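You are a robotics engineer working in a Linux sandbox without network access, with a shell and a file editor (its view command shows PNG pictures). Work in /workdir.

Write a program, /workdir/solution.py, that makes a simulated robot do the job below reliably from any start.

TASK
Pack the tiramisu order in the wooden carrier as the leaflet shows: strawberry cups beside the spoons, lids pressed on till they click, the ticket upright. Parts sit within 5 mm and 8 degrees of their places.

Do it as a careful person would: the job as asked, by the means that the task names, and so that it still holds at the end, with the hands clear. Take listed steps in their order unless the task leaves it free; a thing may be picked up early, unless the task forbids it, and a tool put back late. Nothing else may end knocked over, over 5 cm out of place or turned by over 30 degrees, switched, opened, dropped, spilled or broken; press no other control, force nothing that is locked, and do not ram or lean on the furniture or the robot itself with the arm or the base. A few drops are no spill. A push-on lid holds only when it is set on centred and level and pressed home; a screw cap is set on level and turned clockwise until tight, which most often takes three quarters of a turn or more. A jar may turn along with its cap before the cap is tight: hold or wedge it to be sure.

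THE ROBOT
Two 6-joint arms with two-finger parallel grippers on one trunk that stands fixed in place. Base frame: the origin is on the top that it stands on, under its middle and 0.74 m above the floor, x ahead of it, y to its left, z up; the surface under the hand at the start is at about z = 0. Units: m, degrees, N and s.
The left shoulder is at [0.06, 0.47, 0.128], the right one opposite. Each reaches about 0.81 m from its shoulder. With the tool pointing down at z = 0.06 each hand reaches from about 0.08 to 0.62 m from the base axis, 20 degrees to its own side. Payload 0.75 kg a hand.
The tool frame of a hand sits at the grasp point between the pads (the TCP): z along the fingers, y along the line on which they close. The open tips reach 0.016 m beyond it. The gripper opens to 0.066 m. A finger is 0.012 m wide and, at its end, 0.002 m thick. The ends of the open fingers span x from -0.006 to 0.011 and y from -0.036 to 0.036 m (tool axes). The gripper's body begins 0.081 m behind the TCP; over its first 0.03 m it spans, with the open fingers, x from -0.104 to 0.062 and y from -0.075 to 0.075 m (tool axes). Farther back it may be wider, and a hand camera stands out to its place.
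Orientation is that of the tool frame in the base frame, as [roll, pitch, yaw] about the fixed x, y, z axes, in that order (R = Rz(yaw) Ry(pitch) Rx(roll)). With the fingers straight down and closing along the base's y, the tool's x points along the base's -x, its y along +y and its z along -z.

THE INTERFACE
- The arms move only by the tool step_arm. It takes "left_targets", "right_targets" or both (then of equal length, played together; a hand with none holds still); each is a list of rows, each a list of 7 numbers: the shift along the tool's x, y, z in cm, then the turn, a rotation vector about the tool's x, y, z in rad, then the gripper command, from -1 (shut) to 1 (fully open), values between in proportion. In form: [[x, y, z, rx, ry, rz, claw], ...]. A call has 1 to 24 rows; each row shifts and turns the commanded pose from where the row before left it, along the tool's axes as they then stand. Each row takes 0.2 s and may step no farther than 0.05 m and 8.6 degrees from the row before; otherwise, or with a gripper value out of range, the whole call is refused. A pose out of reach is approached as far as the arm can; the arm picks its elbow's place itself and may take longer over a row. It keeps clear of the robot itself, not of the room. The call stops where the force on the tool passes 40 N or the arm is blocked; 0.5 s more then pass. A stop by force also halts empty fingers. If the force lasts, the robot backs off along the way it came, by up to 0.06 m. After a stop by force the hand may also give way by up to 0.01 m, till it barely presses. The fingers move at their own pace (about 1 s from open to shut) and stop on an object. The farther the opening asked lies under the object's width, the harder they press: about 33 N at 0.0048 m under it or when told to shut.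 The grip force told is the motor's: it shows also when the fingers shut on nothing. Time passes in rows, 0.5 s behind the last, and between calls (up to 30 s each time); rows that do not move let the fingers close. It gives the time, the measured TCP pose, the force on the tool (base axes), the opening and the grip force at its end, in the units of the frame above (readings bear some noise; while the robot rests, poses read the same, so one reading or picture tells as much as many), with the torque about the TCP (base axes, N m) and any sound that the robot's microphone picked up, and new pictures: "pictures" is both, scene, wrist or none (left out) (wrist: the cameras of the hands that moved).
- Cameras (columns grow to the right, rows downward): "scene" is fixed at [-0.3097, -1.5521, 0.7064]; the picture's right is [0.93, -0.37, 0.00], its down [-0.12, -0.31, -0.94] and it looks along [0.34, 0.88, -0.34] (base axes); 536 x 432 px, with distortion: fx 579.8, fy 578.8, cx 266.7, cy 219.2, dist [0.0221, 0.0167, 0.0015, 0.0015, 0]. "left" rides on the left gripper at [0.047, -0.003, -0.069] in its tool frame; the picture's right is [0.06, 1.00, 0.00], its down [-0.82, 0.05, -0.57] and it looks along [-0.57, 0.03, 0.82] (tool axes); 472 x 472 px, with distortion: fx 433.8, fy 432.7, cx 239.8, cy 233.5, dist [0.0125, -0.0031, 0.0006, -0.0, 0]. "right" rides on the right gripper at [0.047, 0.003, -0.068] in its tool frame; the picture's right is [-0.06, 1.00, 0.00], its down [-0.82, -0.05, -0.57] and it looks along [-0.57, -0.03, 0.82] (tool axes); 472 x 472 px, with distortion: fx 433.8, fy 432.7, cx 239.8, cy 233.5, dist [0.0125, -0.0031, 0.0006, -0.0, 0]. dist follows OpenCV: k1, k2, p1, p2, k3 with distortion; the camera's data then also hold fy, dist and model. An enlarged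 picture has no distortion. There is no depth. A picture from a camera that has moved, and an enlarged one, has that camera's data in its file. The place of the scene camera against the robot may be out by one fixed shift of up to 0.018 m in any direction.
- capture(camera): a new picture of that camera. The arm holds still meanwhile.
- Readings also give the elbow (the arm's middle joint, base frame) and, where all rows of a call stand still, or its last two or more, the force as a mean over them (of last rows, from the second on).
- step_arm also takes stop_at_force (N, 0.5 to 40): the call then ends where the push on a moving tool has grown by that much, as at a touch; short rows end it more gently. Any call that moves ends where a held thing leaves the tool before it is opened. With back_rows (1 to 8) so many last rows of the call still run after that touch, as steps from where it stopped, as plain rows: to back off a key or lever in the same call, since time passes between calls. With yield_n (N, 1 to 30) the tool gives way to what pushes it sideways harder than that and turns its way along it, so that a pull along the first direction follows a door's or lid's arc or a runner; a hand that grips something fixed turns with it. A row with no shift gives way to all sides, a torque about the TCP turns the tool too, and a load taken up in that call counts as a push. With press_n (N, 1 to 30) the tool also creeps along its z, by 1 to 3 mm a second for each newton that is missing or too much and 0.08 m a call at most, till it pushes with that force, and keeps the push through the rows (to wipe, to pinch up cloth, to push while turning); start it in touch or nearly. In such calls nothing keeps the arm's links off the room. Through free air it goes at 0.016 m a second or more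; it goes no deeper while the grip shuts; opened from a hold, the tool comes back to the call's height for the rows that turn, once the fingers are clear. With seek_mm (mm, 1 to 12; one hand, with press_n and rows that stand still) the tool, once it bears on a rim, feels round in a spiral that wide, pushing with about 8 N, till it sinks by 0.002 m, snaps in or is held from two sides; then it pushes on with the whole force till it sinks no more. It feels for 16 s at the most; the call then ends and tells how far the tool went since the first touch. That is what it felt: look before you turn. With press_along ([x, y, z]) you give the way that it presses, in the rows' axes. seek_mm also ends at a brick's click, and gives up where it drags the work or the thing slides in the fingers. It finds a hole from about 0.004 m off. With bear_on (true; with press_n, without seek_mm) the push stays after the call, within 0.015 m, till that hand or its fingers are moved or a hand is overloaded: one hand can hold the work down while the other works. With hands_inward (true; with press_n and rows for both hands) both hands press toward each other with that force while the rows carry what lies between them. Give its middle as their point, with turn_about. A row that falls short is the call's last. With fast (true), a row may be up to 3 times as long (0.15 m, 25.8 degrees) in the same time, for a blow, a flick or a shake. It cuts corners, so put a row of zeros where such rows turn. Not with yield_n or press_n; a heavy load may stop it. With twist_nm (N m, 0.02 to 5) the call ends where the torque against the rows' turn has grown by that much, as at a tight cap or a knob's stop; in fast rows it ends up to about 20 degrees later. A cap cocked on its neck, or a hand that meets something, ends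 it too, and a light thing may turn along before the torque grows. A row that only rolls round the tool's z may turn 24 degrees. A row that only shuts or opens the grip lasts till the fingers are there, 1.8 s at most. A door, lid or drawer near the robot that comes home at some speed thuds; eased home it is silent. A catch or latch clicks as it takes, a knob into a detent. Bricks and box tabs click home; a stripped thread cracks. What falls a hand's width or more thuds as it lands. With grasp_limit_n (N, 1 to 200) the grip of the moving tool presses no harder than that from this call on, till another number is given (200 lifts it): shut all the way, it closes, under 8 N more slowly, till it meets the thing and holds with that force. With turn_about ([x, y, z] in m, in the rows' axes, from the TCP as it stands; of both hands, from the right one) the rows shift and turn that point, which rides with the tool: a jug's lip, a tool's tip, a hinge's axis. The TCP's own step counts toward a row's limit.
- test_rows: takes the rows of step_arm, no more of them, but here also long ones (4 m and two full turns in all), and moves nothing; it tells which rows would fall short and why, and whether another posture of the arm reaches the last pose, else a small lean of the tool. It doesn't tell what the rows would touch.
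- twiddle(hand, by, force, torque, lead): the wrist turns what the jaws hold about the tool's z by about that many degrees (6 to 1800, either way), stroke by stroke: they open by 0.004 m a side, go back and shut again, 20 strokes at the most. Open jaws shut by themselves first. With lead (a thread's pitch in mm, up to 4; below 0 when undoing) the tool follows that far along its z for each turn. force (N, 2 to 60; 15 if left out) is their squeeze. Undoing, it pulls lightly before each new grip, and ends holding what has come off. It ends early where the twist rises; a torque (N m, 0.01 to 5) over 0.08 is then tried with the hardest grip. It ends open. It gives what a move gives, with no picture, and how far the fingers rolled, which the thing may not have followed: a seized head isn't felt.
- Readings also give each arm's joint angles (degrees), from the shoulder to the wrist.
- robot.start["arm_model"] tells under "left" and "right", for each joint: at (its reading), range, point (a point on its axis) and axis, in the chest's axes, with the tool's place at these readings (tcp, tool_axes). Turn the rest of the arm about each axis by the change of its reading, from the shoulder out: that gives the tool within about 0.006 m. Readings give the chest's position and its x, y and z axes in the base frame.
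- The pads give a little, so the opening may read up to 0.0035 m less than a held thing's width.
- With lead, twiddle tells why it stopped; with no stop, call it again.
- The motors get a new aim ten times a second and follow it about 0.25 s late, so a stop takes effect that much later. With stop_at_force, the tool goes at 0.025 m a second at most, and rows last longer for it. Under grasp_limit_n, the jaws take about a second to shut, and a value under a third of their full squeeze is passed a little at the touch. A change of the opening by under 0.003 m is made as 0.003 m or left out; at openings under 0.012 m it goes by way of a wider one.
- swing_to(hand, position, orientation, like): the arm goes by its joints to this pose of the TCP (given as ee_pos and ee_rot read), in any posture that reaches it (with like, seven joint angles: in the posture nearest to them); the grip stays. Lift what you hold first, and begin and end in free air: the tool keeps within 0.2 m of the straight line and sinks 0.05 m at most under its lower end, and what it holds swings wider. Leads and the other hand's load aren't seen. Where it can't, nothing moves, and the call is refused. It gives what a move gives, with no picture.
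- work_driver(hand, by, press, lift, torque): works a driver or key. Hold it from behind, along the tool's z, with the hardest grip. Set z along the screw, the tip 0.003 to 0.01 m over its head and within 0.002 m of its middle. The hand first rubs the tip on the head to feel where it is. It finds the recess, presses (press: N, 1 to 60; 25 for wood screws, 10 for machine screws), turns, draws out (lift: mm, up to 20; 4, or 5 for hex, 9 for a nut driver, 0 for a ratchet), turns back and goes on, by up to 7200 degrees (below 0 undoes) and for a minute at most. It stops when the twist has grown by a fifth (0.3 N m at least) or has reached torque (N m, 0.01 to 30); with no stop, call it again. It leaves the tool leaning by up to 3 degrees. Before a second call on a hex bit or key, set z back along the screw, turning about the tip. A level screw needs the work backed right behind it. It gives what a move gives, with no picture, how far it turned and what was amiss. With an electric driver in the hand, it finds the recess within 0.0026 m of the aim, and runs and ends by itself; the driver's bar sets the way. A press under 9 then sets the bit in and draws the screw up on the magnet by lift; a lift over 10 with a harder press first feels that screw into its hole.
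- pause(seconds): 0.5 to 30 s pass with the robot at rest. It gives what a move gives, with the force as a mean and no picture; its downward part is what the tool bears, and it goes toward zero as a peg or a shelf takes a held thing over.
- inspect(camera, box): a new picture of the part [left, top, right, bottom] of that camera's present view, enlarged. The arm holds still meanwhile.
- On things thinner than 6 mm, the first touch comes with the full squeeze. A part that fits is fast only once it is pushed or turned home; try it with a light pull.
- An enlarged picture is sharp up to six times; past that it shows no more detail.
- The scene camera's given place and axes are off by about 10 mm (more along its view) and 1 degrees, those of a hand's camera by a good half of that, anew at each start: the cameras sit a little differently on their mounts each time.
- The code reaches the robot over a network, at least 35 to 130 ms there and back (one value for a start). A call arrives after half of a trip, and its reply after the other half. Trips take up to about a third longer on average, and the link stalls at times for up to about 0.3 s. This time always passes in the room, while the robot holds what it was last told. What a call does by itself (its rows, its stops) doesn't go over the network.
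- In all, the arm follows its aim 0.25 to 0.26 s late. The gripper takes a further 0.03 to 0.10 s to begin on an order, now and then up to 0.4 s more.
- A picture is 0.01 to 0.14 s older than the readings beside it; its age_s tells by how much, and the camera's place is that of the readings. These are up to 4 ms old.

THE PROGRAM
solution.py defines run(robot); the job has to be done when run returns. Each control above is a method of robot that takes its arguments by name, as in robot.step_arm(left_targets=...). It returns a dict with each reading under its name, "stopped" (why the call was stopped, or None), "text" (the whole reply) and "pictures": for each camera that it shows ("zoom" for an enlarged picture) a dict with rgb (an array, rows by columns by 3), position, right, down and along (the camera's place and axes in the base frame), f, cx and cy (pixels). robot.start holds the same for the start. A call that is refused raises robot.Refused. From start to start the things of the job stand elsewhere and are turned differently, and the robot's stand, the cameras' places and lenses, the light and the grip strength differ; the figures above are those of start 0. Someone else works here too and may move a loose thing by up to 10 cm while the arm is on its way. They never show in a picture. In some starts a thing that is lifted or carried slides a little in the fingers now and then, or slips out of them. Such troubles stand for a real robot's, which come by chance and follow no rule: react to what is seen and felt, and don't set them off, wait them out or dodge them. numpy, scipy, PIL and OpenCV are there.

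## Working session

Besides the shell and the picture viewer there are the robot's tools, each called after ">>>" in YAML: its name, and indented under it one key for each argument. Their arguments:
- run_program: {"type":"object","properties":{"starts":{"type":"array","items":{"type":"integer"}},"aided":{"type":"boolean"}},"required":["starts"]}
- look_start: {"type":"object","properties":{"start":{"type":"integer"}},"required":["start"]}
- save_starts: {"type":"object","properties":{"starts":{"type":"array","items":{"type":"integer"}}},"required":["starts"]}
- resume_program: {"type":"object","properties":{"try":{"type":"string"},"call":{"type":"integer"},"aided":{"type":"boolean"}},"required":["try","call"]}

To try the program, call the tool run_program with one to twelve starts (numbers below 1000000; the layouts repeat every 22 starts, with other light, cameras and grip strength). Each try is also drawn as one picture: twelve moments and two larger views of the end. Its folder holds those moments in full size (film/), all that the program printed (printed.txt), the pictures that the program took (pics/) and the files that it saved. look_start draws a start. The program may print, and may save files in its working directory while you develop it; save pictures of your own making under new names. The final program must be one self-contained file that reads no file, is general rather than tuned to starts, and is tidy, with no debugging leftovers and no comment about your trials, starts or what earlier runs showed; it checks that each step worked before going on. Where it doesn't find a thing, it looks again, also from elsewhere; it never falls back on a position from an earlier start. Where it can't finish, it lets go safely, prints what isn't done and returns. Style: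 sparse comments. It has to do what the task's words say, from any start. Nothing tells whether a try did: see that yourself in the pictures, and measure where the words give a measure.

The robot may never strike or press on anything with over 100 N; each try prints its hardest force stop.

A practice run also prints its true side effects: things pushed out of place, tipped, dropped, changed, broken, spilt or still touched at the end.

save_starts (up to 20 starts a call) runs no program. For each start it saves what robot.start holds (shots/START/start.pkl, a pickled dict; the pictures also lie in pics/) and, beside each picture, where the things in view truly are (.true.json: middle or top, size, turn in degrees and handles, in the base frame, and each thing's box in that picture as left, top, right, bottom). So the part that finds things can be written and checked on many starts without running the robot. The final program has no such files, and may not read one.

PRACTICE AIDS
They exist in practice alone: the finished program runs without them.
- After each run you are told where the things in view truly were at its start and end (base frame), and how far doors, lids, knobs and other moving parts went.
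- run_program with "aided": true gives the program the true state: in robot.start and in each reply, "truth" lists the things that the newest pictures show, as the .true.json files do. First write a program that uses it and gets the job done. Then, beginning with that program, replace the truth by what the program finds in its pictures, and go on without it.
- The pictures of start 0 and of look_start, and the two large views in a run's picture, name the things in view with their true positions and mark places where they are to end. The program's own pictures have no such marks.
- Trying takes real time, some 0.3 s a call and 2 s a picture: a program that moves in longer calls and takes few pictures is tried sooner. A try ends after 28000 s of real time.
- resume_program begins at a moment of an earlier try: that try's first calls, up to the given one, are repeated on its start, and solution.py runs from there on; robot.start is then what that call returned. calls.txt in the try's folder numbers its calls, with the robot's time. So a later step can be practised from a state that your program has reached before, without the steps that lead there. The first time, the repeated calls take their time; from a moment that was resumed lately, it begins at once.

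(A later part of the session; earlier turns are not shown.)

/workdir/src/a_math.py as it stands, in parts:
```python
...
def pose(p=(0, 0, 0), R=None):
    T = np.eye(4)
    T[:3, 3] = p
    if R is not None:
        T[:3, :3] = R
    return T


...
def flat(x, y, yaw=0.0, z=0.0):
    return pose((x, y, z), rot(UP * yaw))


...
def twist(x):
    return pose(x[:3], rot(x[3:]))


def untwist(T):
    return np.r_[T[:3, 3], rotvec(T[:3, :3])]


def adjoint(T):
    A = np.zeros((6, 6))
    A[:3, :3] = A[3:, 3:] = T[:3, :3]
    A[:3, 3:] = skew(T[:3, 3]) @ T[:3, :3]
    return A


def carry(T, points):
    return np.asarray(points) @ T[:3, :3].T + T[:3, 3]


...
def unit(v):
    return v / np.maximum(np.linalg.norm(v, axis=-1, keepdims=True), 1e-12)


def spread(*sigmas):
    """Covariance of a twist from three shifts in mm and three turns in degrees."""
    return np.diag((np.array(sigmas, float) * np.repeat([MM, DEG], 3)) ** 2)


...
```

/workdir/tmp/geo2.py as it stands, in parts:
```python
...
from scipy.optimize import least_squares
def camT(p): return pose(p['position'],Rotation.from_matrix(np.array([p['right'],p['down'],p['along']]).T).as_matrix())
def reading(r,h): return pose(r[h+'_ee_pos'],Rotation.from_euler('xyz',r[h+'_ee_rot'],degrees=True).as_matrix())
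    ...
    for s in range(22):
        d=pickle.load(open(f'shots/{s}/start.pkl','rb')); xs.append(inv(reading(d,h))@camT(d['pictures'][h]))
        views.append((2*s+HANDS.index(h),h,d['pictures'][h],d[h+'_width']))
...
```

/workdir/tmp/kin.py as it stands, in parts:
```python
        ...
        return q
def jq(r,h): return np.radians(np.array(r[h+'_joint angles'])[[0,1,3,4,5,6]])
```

```bash
cd /workdir; cat > src/c_vision.py <<'E'

# ---------------------------------------------------------------- pictures

# hue (degrees) and least saturation in the plane of log(R/G), log(G/B)
TINTS = {"wood": (10, 30, 0.24), "card": (29, 50, 0.3), "timber": (8, 50, 0.24),
         "yellow": (-8, 15, 0.65), "blue": (-150, -85, 0.4), "red": (70, 115, 0.9),
         "cocoa": (33, 62, 0.55)}


def ramp(x, at, width):
    return np.clip((x - at) / width + 0.5, 0, 1)


class View:
    """One picture of a hand camera, with the arm's readings at that moment."""

    def __init__(self, picture, arm):
        self.arm, self.q, self.width = arm, arm.q.copy(), arm.width
        self.rgb = cv2.GaussianBlur(picture["rgb"].astype(np.float32), (0, 0), 0.7)
        self.size = np.array(self.rgb.shape[1::-1])
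        self.f = np.array([picture["f"], picture.get("fy", picture["f"])])
        self.c = np.array([picture["cx"], picture["cy"]])
        self.dist = np.array(picture.get("dist", np.zeros(5)), float)
        self.maps = {}
        self.cover(arm.mount)
        logs = np.log(cv2.GaussianBlur(self.rgb, (0, 0), 0.8) + 3)
        chroma = logs[..., :2] - logs[..., 1:]
        self.level = logs.mean(2)
        self.grey = arm.grey
        for radius in (0.25, 0.12, 0.06):
            dull = self.free & (np.abs(chroma - self.grey).max(2) < radius) & (self.level > 3.6)
            if dull.mean() > 0.05:
                self.grey = np.median(chroma[dull], axis=0)
        a, b = np.moveaxis(chroma - self.grey, 2, 0)
        self.hue, self.saturation = np.arctan2(a, b) / DEG, np.hypot(a, b)

    def cover(self, mount):
        """Marks the pixels that no finger hides."""
        hidden = np.zeros(self.rgb.shape[:2], np.uint8)
        for side in (-1, 1):
            corners = self.project(carry(inv(mount), finger(self.width, side)), lens=False)
            cv2.fillConvexPoly(hidden, cv2.convexHull(corners.round().astype(np.int32)), 1)
        self.free = cv2.dilate(hidden, np.ones((9, 9), np.uint8)) == 0
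        self.free[:2] = self.free[-2:] = self.free[:, :3] = self.free[:, -2:] = False

    def project(self, points, lens=True):
        xy = points[:, :2] / np.maximum(points[:, 2:], 0.005)
        if lens:
            k1, k2, p1, p2 = self.dist[:4]
            x, y = np.clip(xy, -1, 1).T
            r2 = x * x + y * y
            bend = k1 * r2 + k2 * r2 * r2
            xy = xy + np.c_[x * bend + 2 * p1 * x * y + p2 * (r2 + 2 * x * x),
                            y * bend + 2 * p2 * x * y + p1 * (r2 + 2 * y * y)]
        return xy * self.f + self.c

    def shows(self, uv):
        inside = ((uv >= 0) & (uv <= self.size - 1)).all(1)
        u, v = np.clip(uv, 0, self.size - 1).round().astype(int).T
        return inside & self.free[v, u]

    def map(self, tint):
        """How much each pixel looks like that material, 0 to 1."""
        if tint not in self.maps:
            if tint == "white":
                table = np.percentile(self.level[self.free], 25)
                m = ramp(self.level, table + 0.3, 0.25) * ramp(-self.saturation, -0.22, 0.1)
            elif tint == "dark":
                m = ramp(-self.level, -4.1, 1.2)
            elif tint == "dessert":
                m = np.maximum(self.map("red"), self.map("cocoa"))
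            else:
                low, high, least = TINTS[tint]
                m = (ramp(self.hue, low, 4) * ramp(-self.hue, -high, 4)
                     * ramp(self.saturation, least, least * 0.8))
            self.maps[tint] = m.astype(np.float32)
        return self.maps[tint]


def sample(image, uv):
    uv = uv.astype(np.float32)
    return cv2.remap(image, uv[..., 0], uv[..., 1], cv2.INTER_LINEAR, borderMode=cv2.BORDER_REPLICATE)


def profiles(image, uv, normal, steps):
    along = np.c_[-normal[:, 1], normal[:, 0]]
    line = uv[:, None] + steps[None, :, None] * normal[:, None]
    return sum(sample(image, line + k * along[:, None]) for k in (-1.5, 0, 1.5)) / 3


def peak(score, steps):
    rows = np.arange(len(score))
    best = score.argmax(1)
    at = np.clip(best, 1, score.shape[1] - 2)
    left, top, right = score[rows, at - 1], score[rows, at], score[rows, at + 1]
    nudge = np.clip(0.5 * (left - right) / np.minimum(left - 2 * top + right, -1e-6), -1, 1)
    return steps[at] + nudge * (steps[1] - steps[0]), np.where(best == at, top, 0)


def find_edges(view, tint, uv, normal, kind, reach):
    """Offset of the edge along each normal, and how far to trust it."""
    offset, weight = np.zeros(len(uv)), np.zeros(len(uv))
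    if reach > FINE:
        steps = np.arange(-reach - 4, reach + 4.5)
        near = 1 - 0.3 * (steps[4:-4] / reach) ** 2
        for which, image, gain in ((RIM, view.map(tint), 1.0), (SLOT, view.level, 1.5)):
            rows = kind == which
            if rows.any():
                line = profiles(image, uv[rows], normal[rows], steps)
                fall = sum(line[:, 4 - k:-4 - k] - line[:, 4 + k:len(steps) - 4 + k] for k in (1, 2, 3, 4))
                offset[rows], strength = peak(fall * gain / 4 * near, steps[4:-4])
                weight[rows] = ramp(strength, 0.4, 0.4)
    else:
        steps = np.arange(-reach - 1.5, reach + 1.6, 0.5)
        line = profiles(view.rgb, uv, normal, steps)
        change = line[:, :-4] - line[:, 4:]
        grey = change.mean(2)
        score = np.sqrt(grey ** 2 + 2 * ((change - grey[..., None]) ** 2).mean(2))
        score = np.where((kind == SLOT)[:, None], grey, score)
        offset, strength = peak(score, steps[2:-2])
        weight = ramp(strength, 8, 10) * np.where(kind == CREASE, 0.3, 1)
    return offset, weight * view.shows(uv + normal * offset[:, None])


class Fit:
    """A shape's pose in the camera's frame, from its edges and a guess with covariance."""

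    def __init__(self, view, shape, guess, cov, reach=12, behind=()):
        self.view, self.shape, self.behind = view, shape, behind
        self.guess, self.prior, self.M = guess, np.linalg.inv(cov), guess
        self.info, self.support, self.count = np.zeros((6, 6)), 0.0, 0
        if reach > 12:
            self.slide(reach)
        for step in (12, 8, 5, 5, FINE, 2, 2):
            if step <= max(reach, FINE):
                points, uv, normal, kind = self.outline()
                if len(points) < 8:
                    return
                offset, weight = find_edges(view, shape.tint, uv, normal, kind, step)
                self.solve(points, uv + normal * offset[:, None], normal, weight, max(0.7, step / 3))
        sure = kind != CREASE
        miss = np.abs(((view.project(carry(self.M, points)) - uv) * normal).sum(1) - offset)
        good = (weight > 0.25) & (miss < 1.3) & sure
        inner = sample(view.map(shape.tint), (uv - 3 * normal)[None])[0]
        self.count = int((good & ((inner > 0.3) | (kind != RIM))).sum())
        self.support = self.count / max(sure.sum(), 8)

    def outline(self):
        eye = inv(self.M)[:3, 3]
        points, along, out, kind = self.shape.edges(eye)
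        here = carry(self.M, points)
        uv = self.view.project(here)
        tangent = unit(self.view.project(carry(self.M, points + along * 1e-4)) - uv)
        normal = np.c_[-tangent[:, 1], tangent[:, 0]]
        outward = self.view.project(carry(self.M, points + out * 1e-4)) - uv
        normal *= np.where((normal * outward).sum(1) < 0, -1, 1)[:, None]
        keep = (here[:, 2] > 0.02) & (self.view.shows(uv) | (self.shape.tint == "dark"))
        for other, M in self.behind:
            back = inv(M)
            keep &= ~other.hides(back[:3, 3], carry(back, here), 2 * MM)
        return points[keep], uv[keep], normal[keep], kind[keep]

    def slide(self, reach):
        """Shifts the whole outline to where the colours suit it best."""
        points, uv, normal, kind = self.outline()
        rim = kind == RIM
        if rim.sum() < 8:
            return
        points, uv, normal = points[rim], uv[rim], normal[rim]
        image = cv2.blur(np.where(self.view.free, self.view.map(self.shape.tint), np.nan), (1, 1))
        grid = np.arange(-reach, reach + 1, 3.0)
        shifts = np.stack(np.meshgrid(grid, grid), -1).reshape(-1, 1, 2)
        score = sum(np.nan_to_num(sample(image, uv + shifts - k * normal)
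                                  - sample(image, uv + shifts + k * normal)).mean(1) for k in (3, 8))
        best = shifts[np.argmax(score - 0.15 * (shifts[:, 0] ** 2).sum(1) / reach ** 2), 0]
        self.solve(points, uv + best, normal, np.full(len(uv), 0.3), 30)

    def solve(self, points, target, normal, weight, scale):
        for _ in range(4):
            here = carry(self.M, points)
            miss = ((self.view.project(here) - target) * normal).sum(1)
            slope = normal * self.view.f / here[:, 2:]
            slope = np.c_[slope, -(slope * here[:, :2]).sum(1) / here[:, 2]] @ self.M[:3, :3]
            J = np.c_[slope, np.cross(points, slope)]
            # neighbouring samples share their errors
            w = weight / (1 + (miss / scale) ** 2) ** 2 / (4 * min(scale, 2) ** 2)
            self.info = J.T @ (J * w[:, None])
            pull = J.T @ (w * miss) + self.prior @ untwist(inv(self.guess) @ self.M)
            self.M = self.M @ twist(-np.linalg.solve(self.info + self.prior, pull))

    @property
    def cov(self):
        return np.linalg.inv(self.info + self.prior)

E
cat > src/b_shapes.py <<'E'

# ---------------------------------------------------------------- shapes

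RIM, SLOT, CREASE = 0, 1, 2
FINE = 3


def box(x0, x1, y0, y1, z0, z1):
    return np.array([[x0, y0, z0], [x1, y1, z1]]) * MM


def crosses(solid, eye, points, margin=0.0, beyond=False):
    """Which sight lines from the eye to the points pass through a box."""
    ray = points - eye
    ray = np.where(np.abs(ray) < 1e-9, 1e-9, ray)
    t = (np.array([solid[0] - margin, solid[1] + margin])[:, None] - eye) / ray
    enter, leave = t.min(0).max(1), t.max(0).min(1)
    return (enter < leave) & (leave > 0) & (beyond | (enter < 1))


def circle(radius, z, count, centre=(0, 0)):
    angle = np.arange(count) * 2 * np.pi / count
    radial = np.c_[np.cos(angle), np.sin(angle), np.zeros(count)]
    return np.r_[centre, z] + radius * radial, radial, np.cross(UP, radial)


class Blocks:
    """A thing made of boxes, with slots and round holes in their tops."""

    def __init__(self, tint, solids, slots=(), holes=(), pitch=4 * MM):
        self.tint, self.solids, self.rows = tint, solids, []
        for solid in solids:
            for axis, side in itertools.product(range(3), (0, 1)):
                self.add_face(solid, axis, side, pitch, CREASE, 1)
        for slot in slots:
            self.add_face(slot, 2, 1, pitch / 2, SLOT, -1)
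        for x, y, radius, z0, z1 in holes:
            top, radial, along = circle(radius, z1, 36, (x, y))
            self.add(top, along, -radial, UP, RIM)
            self.add(top - UP * (z1 - z0), along, -UP, -radial, RIM)
        self.points, self.along, self.out, self.face, self.kind = map(np.concatenate, zip(*self.rows))

    def add(self, points, along, out, face, kind):
        vectors = [np.broadcast_to(v, points.shape) for v in (along, out, face)]
        self.rows.append((points, *vectors, np.full(len(points), kind)))

    def add_face(self, solid, axis, side, pitch, kind, sense):
        axes = np.eye(3)
        face = axes[axis] * (2 * side - 1)
        for across, end in itertools.product(set(range(3)) - {axis}, (0, 1)):
            run = 3 - axis - across
            length = solid[1, run] - solid[0, run]
            count = max(1, int(length / pitch))
            points = np.zeros((count, 3))
            points[:, axis], points[:, across] = solid[side, axis], solid[end, across]
            points[:, run] = solid[0, run] + (np.arange(count) + 0.5) / count * length
            out = axes[across] * (2 * end - 1) * sense
            if kind != SLOT:
                points = points[~self.holds(points + (out - face) * 0.3 * MM)
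                                & ~self.holds(points + (face - out) * 0.3 * MM)]
            self.add(points, axes[run], out, face, kind)

    def holds(self, points):
        return np.any([((points > s[0]) & (points < s[1])).all(1) for s in self.solids], axis=0)

    def hides(self, eye, points, margin):
        return np.any([crosses(s, eye, points, margin) for s in self.solids], axis=0)

    def edges(self, eye):
        sight = unit(eye - self.points)
        brink = (sight * self.out).sum(1) < 0.02
        keep = ((sight * self.face).sum(1) > 0.02) & ~self.hides(eye, self.points, -0.2 * MM)
        outside = self.points + (self.out + self.face) * MM
        backed = np.any([crosses(s, eye, outside, beyond=True) for s in self.solids], axis=0)
        kind = np.where((self.kind == CREASE) & brink & ~backed, RIM, self.kind)
        keep &= np.where(kind == CREASE, self.face[:, 2] > 0.5, brink | (kind == SLOT))
        return self.points[keep], self.along[keep], self.out[keep], kind[keep]


def finger(width, side):
    """Corners of a finger as its camera sees it: tip first, in the tool's frame."""
    corners = np.array([[7.6, 1.5, 0], [7.6, 0, 0], [-2.4, 0, 0], [15.3, 19.7, -40], [-22.2, 5.5, -55],
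                        [19, 25, -55], [19, 5.5, -55]]) * MM
    return (corners + [0, width / 2, TIP]) * [1, side, 1]


class Fingers:
    tint = "dark"

    def __init__(self, width):
        rows = []
        for side in (-1, 1):
            c = finger(width, side)
            for a, b, count, out in ((0, 3, 30, (1, side, 1)), (0, 1, 1, (1, 0, 1)),
                                     (1, 2, 8, (0, -side, 1)), (2, 4, 30, (-1, -side, 0))):
                share = (np.arange(count)[:, None] + 0.7) / (count + 0.4)
                points = c[a] + (c[b] - c[a]) * share
                rows.append((points, np.tile(unit(c[b] - c[a]), (count, 1)), np.tile(out, (count, 1))))
        self.points, self.along, self.out = map(np.concatenate, zip(*rows))

    def edges(self, eye):
        return self.points, self.along, self.out, np.full(len(self.points), RIM)


TIP = 20.6 * MM
SLOTS = (-0.06, -0.02, 0.02, 0.06)


def make_carrier(a=100, b=95, w=6, H=40, sx=120, sy=80, tx=40, ty=109, s0=107.8, s1=112.2, sl=9.8,
                 t0=100.3, t1=103.7, tl=31.5, fz=6, lx=86.5, lz=31, ry=21, rz=13, ex=78.5, p1=20, p2=60):
    solids = [box(-a, a, -b, b, 0, fz), box(a, sx, -sy, sy, 0, H), box(-tx, tx, b, ty, 0, H)]
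    for s in (-1, 1):
        span = lambda u, v: sorted((s * u, s * v))
        solids += [box(*span(a - w, a), -b, b, 0, H), box(-a, a, *span(b - w, b), 0, H),
                   box(*span(lx, a - w), w - b, b - w, fz, lz), box(-60, 60, *span(ry - 1.5, ry + 1.5), fz, rz),
                   box(*span(ex - 1.5, ex + 1.5), -14, 14, fz, rz)]
    slots = [box(s0, s1, y - sl, y + sl, 0, H) for y in (-p2, -p1, p1, p2)] + [box(-tl, tl, t0, t1, 0, H)]
    return Blocks("wood", solids, slots)

E
cat > tmp/dev.py <<'E'
import sys,pickle,glob,json,os
G=globals()
for f in sorted(glob.glob('/workdir/src/*.py')): exec(compile(open(f).read(),f,'exec'),G)
np.set_printoptions(suppress=True,precision=2,linewidth=200)
U=np.repeat([1000,1/DEG],3)
def camT(p): return pose(p['position'],Rotation.from_matrix(np.array([p['right'],p['down'],p['along']]).T).as_matrix())
def readT(r,h): return pose(r[h+'_ee_pos'],Rotation.from_euler('xyz',r[h+'_ee_rot'],degrees=True).as_matrix())
def draw(fit,im=None,scale=2):
    if im is None: im=cv2.resize(fit.view.rgb.astype(np.uint8),None,fx=scale,fy=scale,interpolation=cv2.INTER_CUBIC)
    p,uv,n,k=fit.outline()
    for a,kk in zip(uv,k): cv2.circle(im,tuple(((a+.5)*scale*16-8).round().astype(int)),int(10*scale**.5),[(0,255,0),(0,255,255),(255,0,255)][kk],-1,cv2.LINE_AA,4)
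    return im
def show(ims,cols=2,out='/workdir/tmp/m.png'):
    ims=list(ims)
    while len(ims)%cols: ims.append(ims[0]*0)
    cv2.imwrite(out,np.vstack([np.hstack(ims[i:i+cols]) for i in range(0,len(ims),cols)])[...,::-1])
class FakeArm:
    def __init__(s,r,h):
        s.h=h; s.mount=inv(readT(r,h))@camT(r['pictures'][h]); s.grey=np.zeros(2); s.take(r)
    def take(s,r):
        h=s.h
        if h+'_ee_pos' in r: s.q=np.radians(np.array(r[h+'_joint angles'])[[0,1,3,4,5,6]]); s.width=r[h+'_width']; s.read=readT(r,h)
def logviews(run,zoom=False):
    L=pickle.load(open(glob.glob(f'/workdir/runs/{run}*/log.pkl')[0],'rb')); A={h:FakeArm(L[0][2],h) for h in HANDS}; out=[]
    for h in HANDS:
        v=View(L[0][2]['pictures'][h],A[h]); v.free[:]=True; X=A[h].mount
        f=Fit(v,Fingers(v.width),inv(X),adjoint(X)@spread(3,3,7,.4,.4,.4)@adjoint(X).T,60); A[h].nominal=X; A[h].mount=inv(f.M); A[h].ff=f; A[h].grey=View(L[0][2]['pictures'][h],A[h]).grey
    for i,(n,k,r) in enumerate(L):
        for h in HANDS:
            A[h].take(r)
            p=r.get('pictures',{}).get(h)
            if zoom and n=='inspect' and k['camera']==h: p=r['pictures']['zoom']
            if p is not None:
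                v=View(p,A[h]); v.read=A[h].read; v.h=h; v.i=i; v.zoom=n=='inspect'; out.append(v)
    return L,A,out
E
cat > tmp/t1.py <<'E'
exec(open('/workdir/tmp/dev.py').read())
import time
L,A,V=logviews('008')
for h in HANDS: print(untwist(inv(A[h].nominal)@A[h].mount)*U,A[h].ff.support,A[h].grey)
C=make_carrier(); W=flat(.36,.068,-175*DEG)@pose((-.01,-.007,0)); ims=[]; out=[]
for v in V[2:]:
    t=time.time(); M=inv(v.read@v.arm.mount)@W; B=adjoint(inv(M))
    f=Fit(v,C,M,B@spread(15,15,15,3,3,3)@B.T,50)
    print(v.h,'%.2f %d'%(f.support,f.count),untwist(inv(v.read)@W@inv(f.M)@inv(v.arm.mount))*U,np.sqrt(np.diag(f.cov))*U,v.grey,'%.2f'%(time.time()-t)); ims.append(draw(f,scale=1))
show(ims[::4],4)
E
python3 tmp/t1.py
```

```text
[-1.21  3.2  -2.5  -0.25  0.31 -0.15] 0.6956521739130435 [0.06 0.05]
[-5.26  0.18 -6.76  0.1  -0.28  0.05] 0.43478260869565216 [0.04 0.03]
left 1.00 183 [ 0.35 -2.72 -3.39  0.3  -0.76 -3.22] [0.09 0.09 0.2  0.15 0.13 0.09] [0.04 0.01] 0.07
left 1.00 141 [ 2.71 -2.86 -3.71  0.55 -0.4  -3.09] [0.27 0.09 0.24 0.2  0.19 0.1 ] [0.06 0.05] 0.08
left 1.00 243 [ 0.83 -2.83 -3.49  0.69 -0.55 -2.97] [0.1  0.09 0.21 0.19 0.16 0.06] [0.06 0.05] 0.08
left 1.00 213 [-1.27  0.07 -4.34 -0.56 -0.9  -3.25] [0.1  0.2  0.18 0.12 0.19 0.13] [0.04 0.  ] 0.08
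left 0.44 97 [ 5.51 -3.03 -3.05 -0.34 -0.73 -2.82] [0.11 0.24 0.35 0.33 0.49 0.19] [ 0.03 -0.  ] 0.08
left 0.97 284 [-1.33 -1.59 -4.8  -0.46 -0.96 -3.26] [0.09 0.2  0.21 0.11 0.17 0.12] [0.06 0.05] 0.09
left 1.00 92 [ 0.81 -2.59 -2.91  0.35 -0.96 -3.16] [0.47 0.15 0.43 0.26 0.39 0.22] [0.06 0.05] 0.06
left 1.00 209 [-1.67 -1.87 -4.23 -0.29 -1.   -3.17] [0.09 0.15 0.2  0.18 0.27 0.12] [0.04 0.01] 0.07
left 0.99 207 [-0.44 -3.4  -3.44  0.15 -0.86 -3.08] [0.11 0.14 0.35 0.27 0.23 0.12] [0.05 0.02] 0.06
left 0.94 136 [ 1.81 -2.81 -3.61  0.66 -0.38 -3.07] [0.15 0.09 0.21 0.2  0.13 0.08] [0.06 0.05] 0.07
left 1.00 252 [ 1.12 -3.11 -3.28  0.62 -0.55 -3.02] [0.13 0.1  0.23 0.22 0.15 0.08] [0.06 0.05] 0.07
left 1.00 212 [-1.99 -0.11 -3.9  -0.3  -0.9  -3.01] [0.12 0.14 0.24 0.22 0.29 0.15] [0.04 0.  ] 0.07
left 0.77 96 [-2.76  0.85 -2.1   2.17 -0.23 -1.11] [0.43 0.4  1.08 0.75 0.56 0.37] [0.04 0.01] 0.07
left 1.00 216 [ 0.54 -3.27 -3.52  0.45 -0.84 -2.98] [0.12 0.1  0.26 0.32 0.24 0.11] [0.05 0.02] 0.07
left 1.00 172 [ 0.58 -3.22 -4.21  0.13 -0.69 -3.34] [0.25 0.17 0.27 0.13 0.2  0.13] [0.06 0.05] 0.07
left 1.00 251 [-1.06 -3.42 -4.28 -0.27 -0.97 -3.24] [0.1  0.15 0.21 0.17 0.25 0.13] [0.05 0.02] 0.07
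left 0.99 131 [ 1.07 -3.27 -3.66  0.45 -0.65 -3.21] [0.26 0.11 0.28 0.25 0.27 0.16] [0.06 0.05] 0.06
left 1.00 263 [ 1.45 -4.07 -4.02  0.44 -0.43 -3.04] [0.18 0.16 0.29 0.16 0.11 0.09] [0.06 0.05] 0.07
left 0.94 68 [ 0.04  0.92  1.91  0.51 -0.32 -3.21] [1.15 0.14 0.38 0.23 0.6  0.24] [0.06 0.05] 0.06
left 1.00 168 [ 2.38 -2.49 -3.42  0.7  -0.54 -2.89] [0.18 0.1  0.27 0.33 0.29 0.11] [0.06 0.05] 0.07
left 1.00 179 [-0.79 -2.47 -3.53  0.06 -1.02 -2.93] [0.14 0.12 0.26 0.27 0.32 0.12] [0.04 0.01] 0.07
left 0.99 302 [-0.59 -3.53 -3.74  0.18 -0.85 -3.15] [0.13 0.12 0.3  0.19 0.17 0.08] [0.04 0.01] 0.09
left 1.00 256 [ 0.04 -3.14 -3.14  0.34 -0.86 -3.01] [0.09 0.11 0.28 0.24 0.2  0.08] [0.04 0.01] 0.08
left 1.00 118 [-0.01 -2.18 -4.15 -0.2  -0.93 -3.4 ] [0.78 0.45 0.71 0.31 0.27 0.28] [0.06 0.05] 0.07
right 0.57 154 [-11.12  -8.3    0.99  -3.24   1.68  -0.1 ] [0.49 0.24 1.09 0.28 0.59 0.16] [0.03 0.02] 0.08
right 0.93 174 [ 4.52 -2.1  -9.86 -2.1   1.18  0.96] [0.19 0.11 0.19 0.13 0.08 0.07] [0.05 0.06] 0.07
right 0.56 150 [-1.18 -4.82  4.96 -1.8  -1.15  0.09] [0.18 0.18 0.62 0.18 0.58 0.13] [0.02 0.  ] 0.08
right 1.00 191 [  3.46  -0.64 -10.58  -2.47  -0.02   0.92] [0.23 0.15 0.33 0.12 0.19 0.09] [0.03 0.02] 0.07
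right 0.54 158 [-0.73 -5.18  7.73 -1.5  -1.2   0.16] [0.3  0.2  0.68 0.17 0.4  0.12] [0.02 0.01] 0.07
right 0.32 116 [ 8.28 -9.51 -1.84 -1.85  0.16 -0.84] [0.67 0.46 1.66 0.28 1.04 0.24] [0.03 0.01] 0.08
right 1.00 173 [  4.56  -2.29 -10.    -1.94   1.54  -0.06] [0.17 0.1  0.27 0.22 0.19 0.09] [0.05 0.05] 0.07
right 0.97 190 [  1.44  -0.84 -13.2   -1.24  -1.62   1.36] [0.23 0.25 0.24 0.08 0.14 0.09] [0.02 0.01] 0.07
right 1.00 203 [  4.06  -0.33 -10.06  -2.6   -0.01  -0.04] [0.14 0.13 0.26 0.15 0.17 0.09] [0.03 0.02] 0.06
right 0.62 209 [-10.27  -6.73   0.95  -3.     1.16  -0.55] [0.56 0.18 1.37 0.19 0.81 0.1 ] [0.04 0.04] 0.08
right 0.98 262 [  4.16  -1.59 -10.46  -2.26   0.79   1.12] [0.12 0.08 0.15 0.12 0.07 0.07] [0.01 0.01] 0.07
right 0.33 59 [-3.36  1.78  4.61  0.34 -2.01 -0.44] [0.12 0.48 0.29 0.33 0.69 0.15] [0.02 0.01] 0.07
right 0.25 79 [-8.36  3.62 19.32 -0.76  0.93 -1.46] [0.43 0.28 1.17 0.26 0.62 0.12] [0.02 0.01] 0.07
right 1.00 336 [  4.51  -1.41 -10.36  -2.29   1.17  -0.26] [0.15 0.11 0.27 0.16 0.13 0.06] [0.05 0.05] 0.08
right 0.99 289 [  4.2   -1.56 -10.68  -2.26   1.35  -0.07] [0.12 0.1  0.18 0.14 0.08 0.06] [0.05 0.04] 0.07
right 0.45 164 [ 6.68  1.32 -5.49 -1.46 -1.48 -0.69] [0.16 0.48 0.45 0.29 0.31 0.11] [0.03 0.01] 0.08
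right 0.98 345 [  4.65  -0.33 -10.14  -2.56   0.43  -0.47] [0.13 0.1  0.24 0.12 0.14 0.06] [0.04 0.02] 0.08
right 1.00 85 [  2.22  -1.72 -11.66  -1.91  -1.12   1.39] [0.16 0.29 0.35 0.15 0.18 0.19] [0.02 0.01] 0.06
right 0.98 158 [  4.24  -1.08 -10.06  -2.37   0.99   0.08] [0.21 0.08 0.27 0.15 0.19 0.08] [0.05 0.07] 0.06
right 0.99 170 [  3.7   -0.59 -10.93  -2.41   0.19   0.98] [0.32 0.12 0.29 0.15 0.17 0.08] [0.02 0.01] 0.06
right 0.36 113 [-0.9  -5.21 -2.61  0.3   0.39 -0.61] [0.55 0.26 1.4  0.34 1.04 0.12] [0.03 0.01] 0.07
right 1.00 107 [  2.91   0.09 -10.88  -2.24  -1.26   0.17] [0.15 0.13 0.22 0.13 0.18 0.09] [0.02 0.  ] 0.06
right 1.00 256 [  2.8    0.24 -10.7   -1.9   -1.68   0.01] [0.09 0.1  0.15 0.08 0.15 0.07] [0.02 0.01] 0.07
right 1.00 336 [  3.73  -0.25 -10.14  -2.46  -0.91  -0.64] [0.1  0.16 0.28 0.16 0.13 0.06] [0.03 0.02] 0.07
```

View /workdir/tmp/m.png

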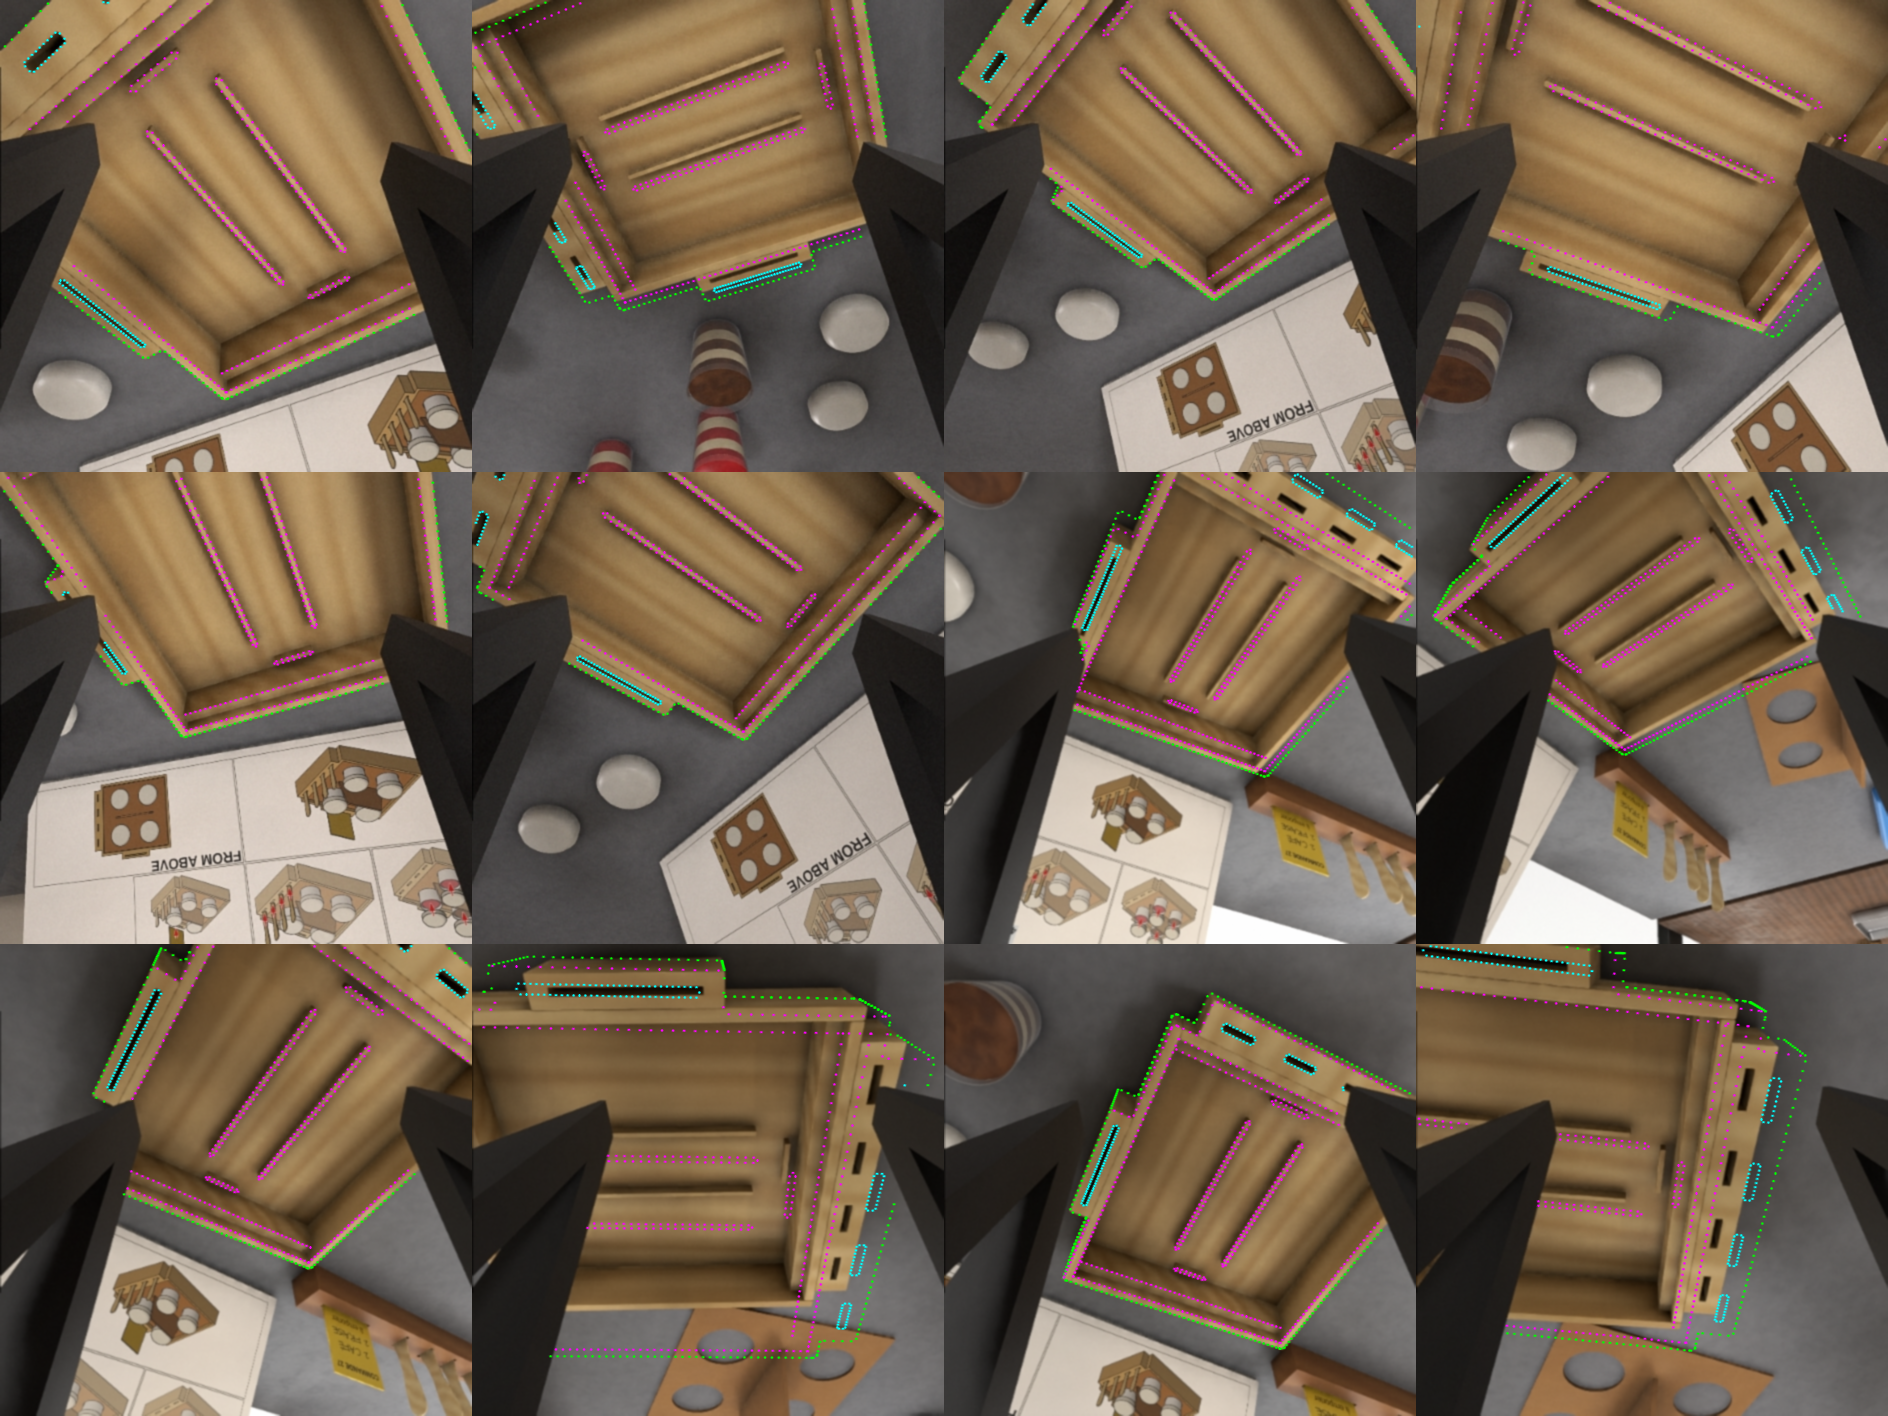

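```bash
cd /workdir; ls; ls src tmp runs | head -100; wc -l src/* tmp/*.py
```

```text
pics
runs
shots
solution.py
src
start0
tmp
runs:
002_start1
004_start4
005_start0
006_start0
007_start0
008_start1

src:
a_math.py
b_shapes.py
c_vision.py

tmp:
an1.py
an2.py
base.py
big0.png
big1.png
big10.png
big11.png
big12.png
big13.png
big14.png
big15.png
big16.png
big17.png
big2.png
big3.png
big4.png
big5.png
big6.png
big7.png
big8.png
big9.png
dev.py
geo1.py
geo2.py
kin.py
m.png
mont.py
plot.py
scenes0.png
scenes1.png
sheet.py
t1.py
   97 src/a_math.py
  119 src/b_shapes.py
  194 src/c_vision.py
   12 tmp/an1.py
   13 tmp/an2.py
   34 tmp/base.py
   35 tmp/dev.py
   36 tmp/geo1.py
   60 tmp/geo2.py
   33 tmp/kin.py
   10 tmp/mont.py
   16 tmp/plot.py
   11 tmp/sheet.py
   10 tmp/t1.py
  680 total
```

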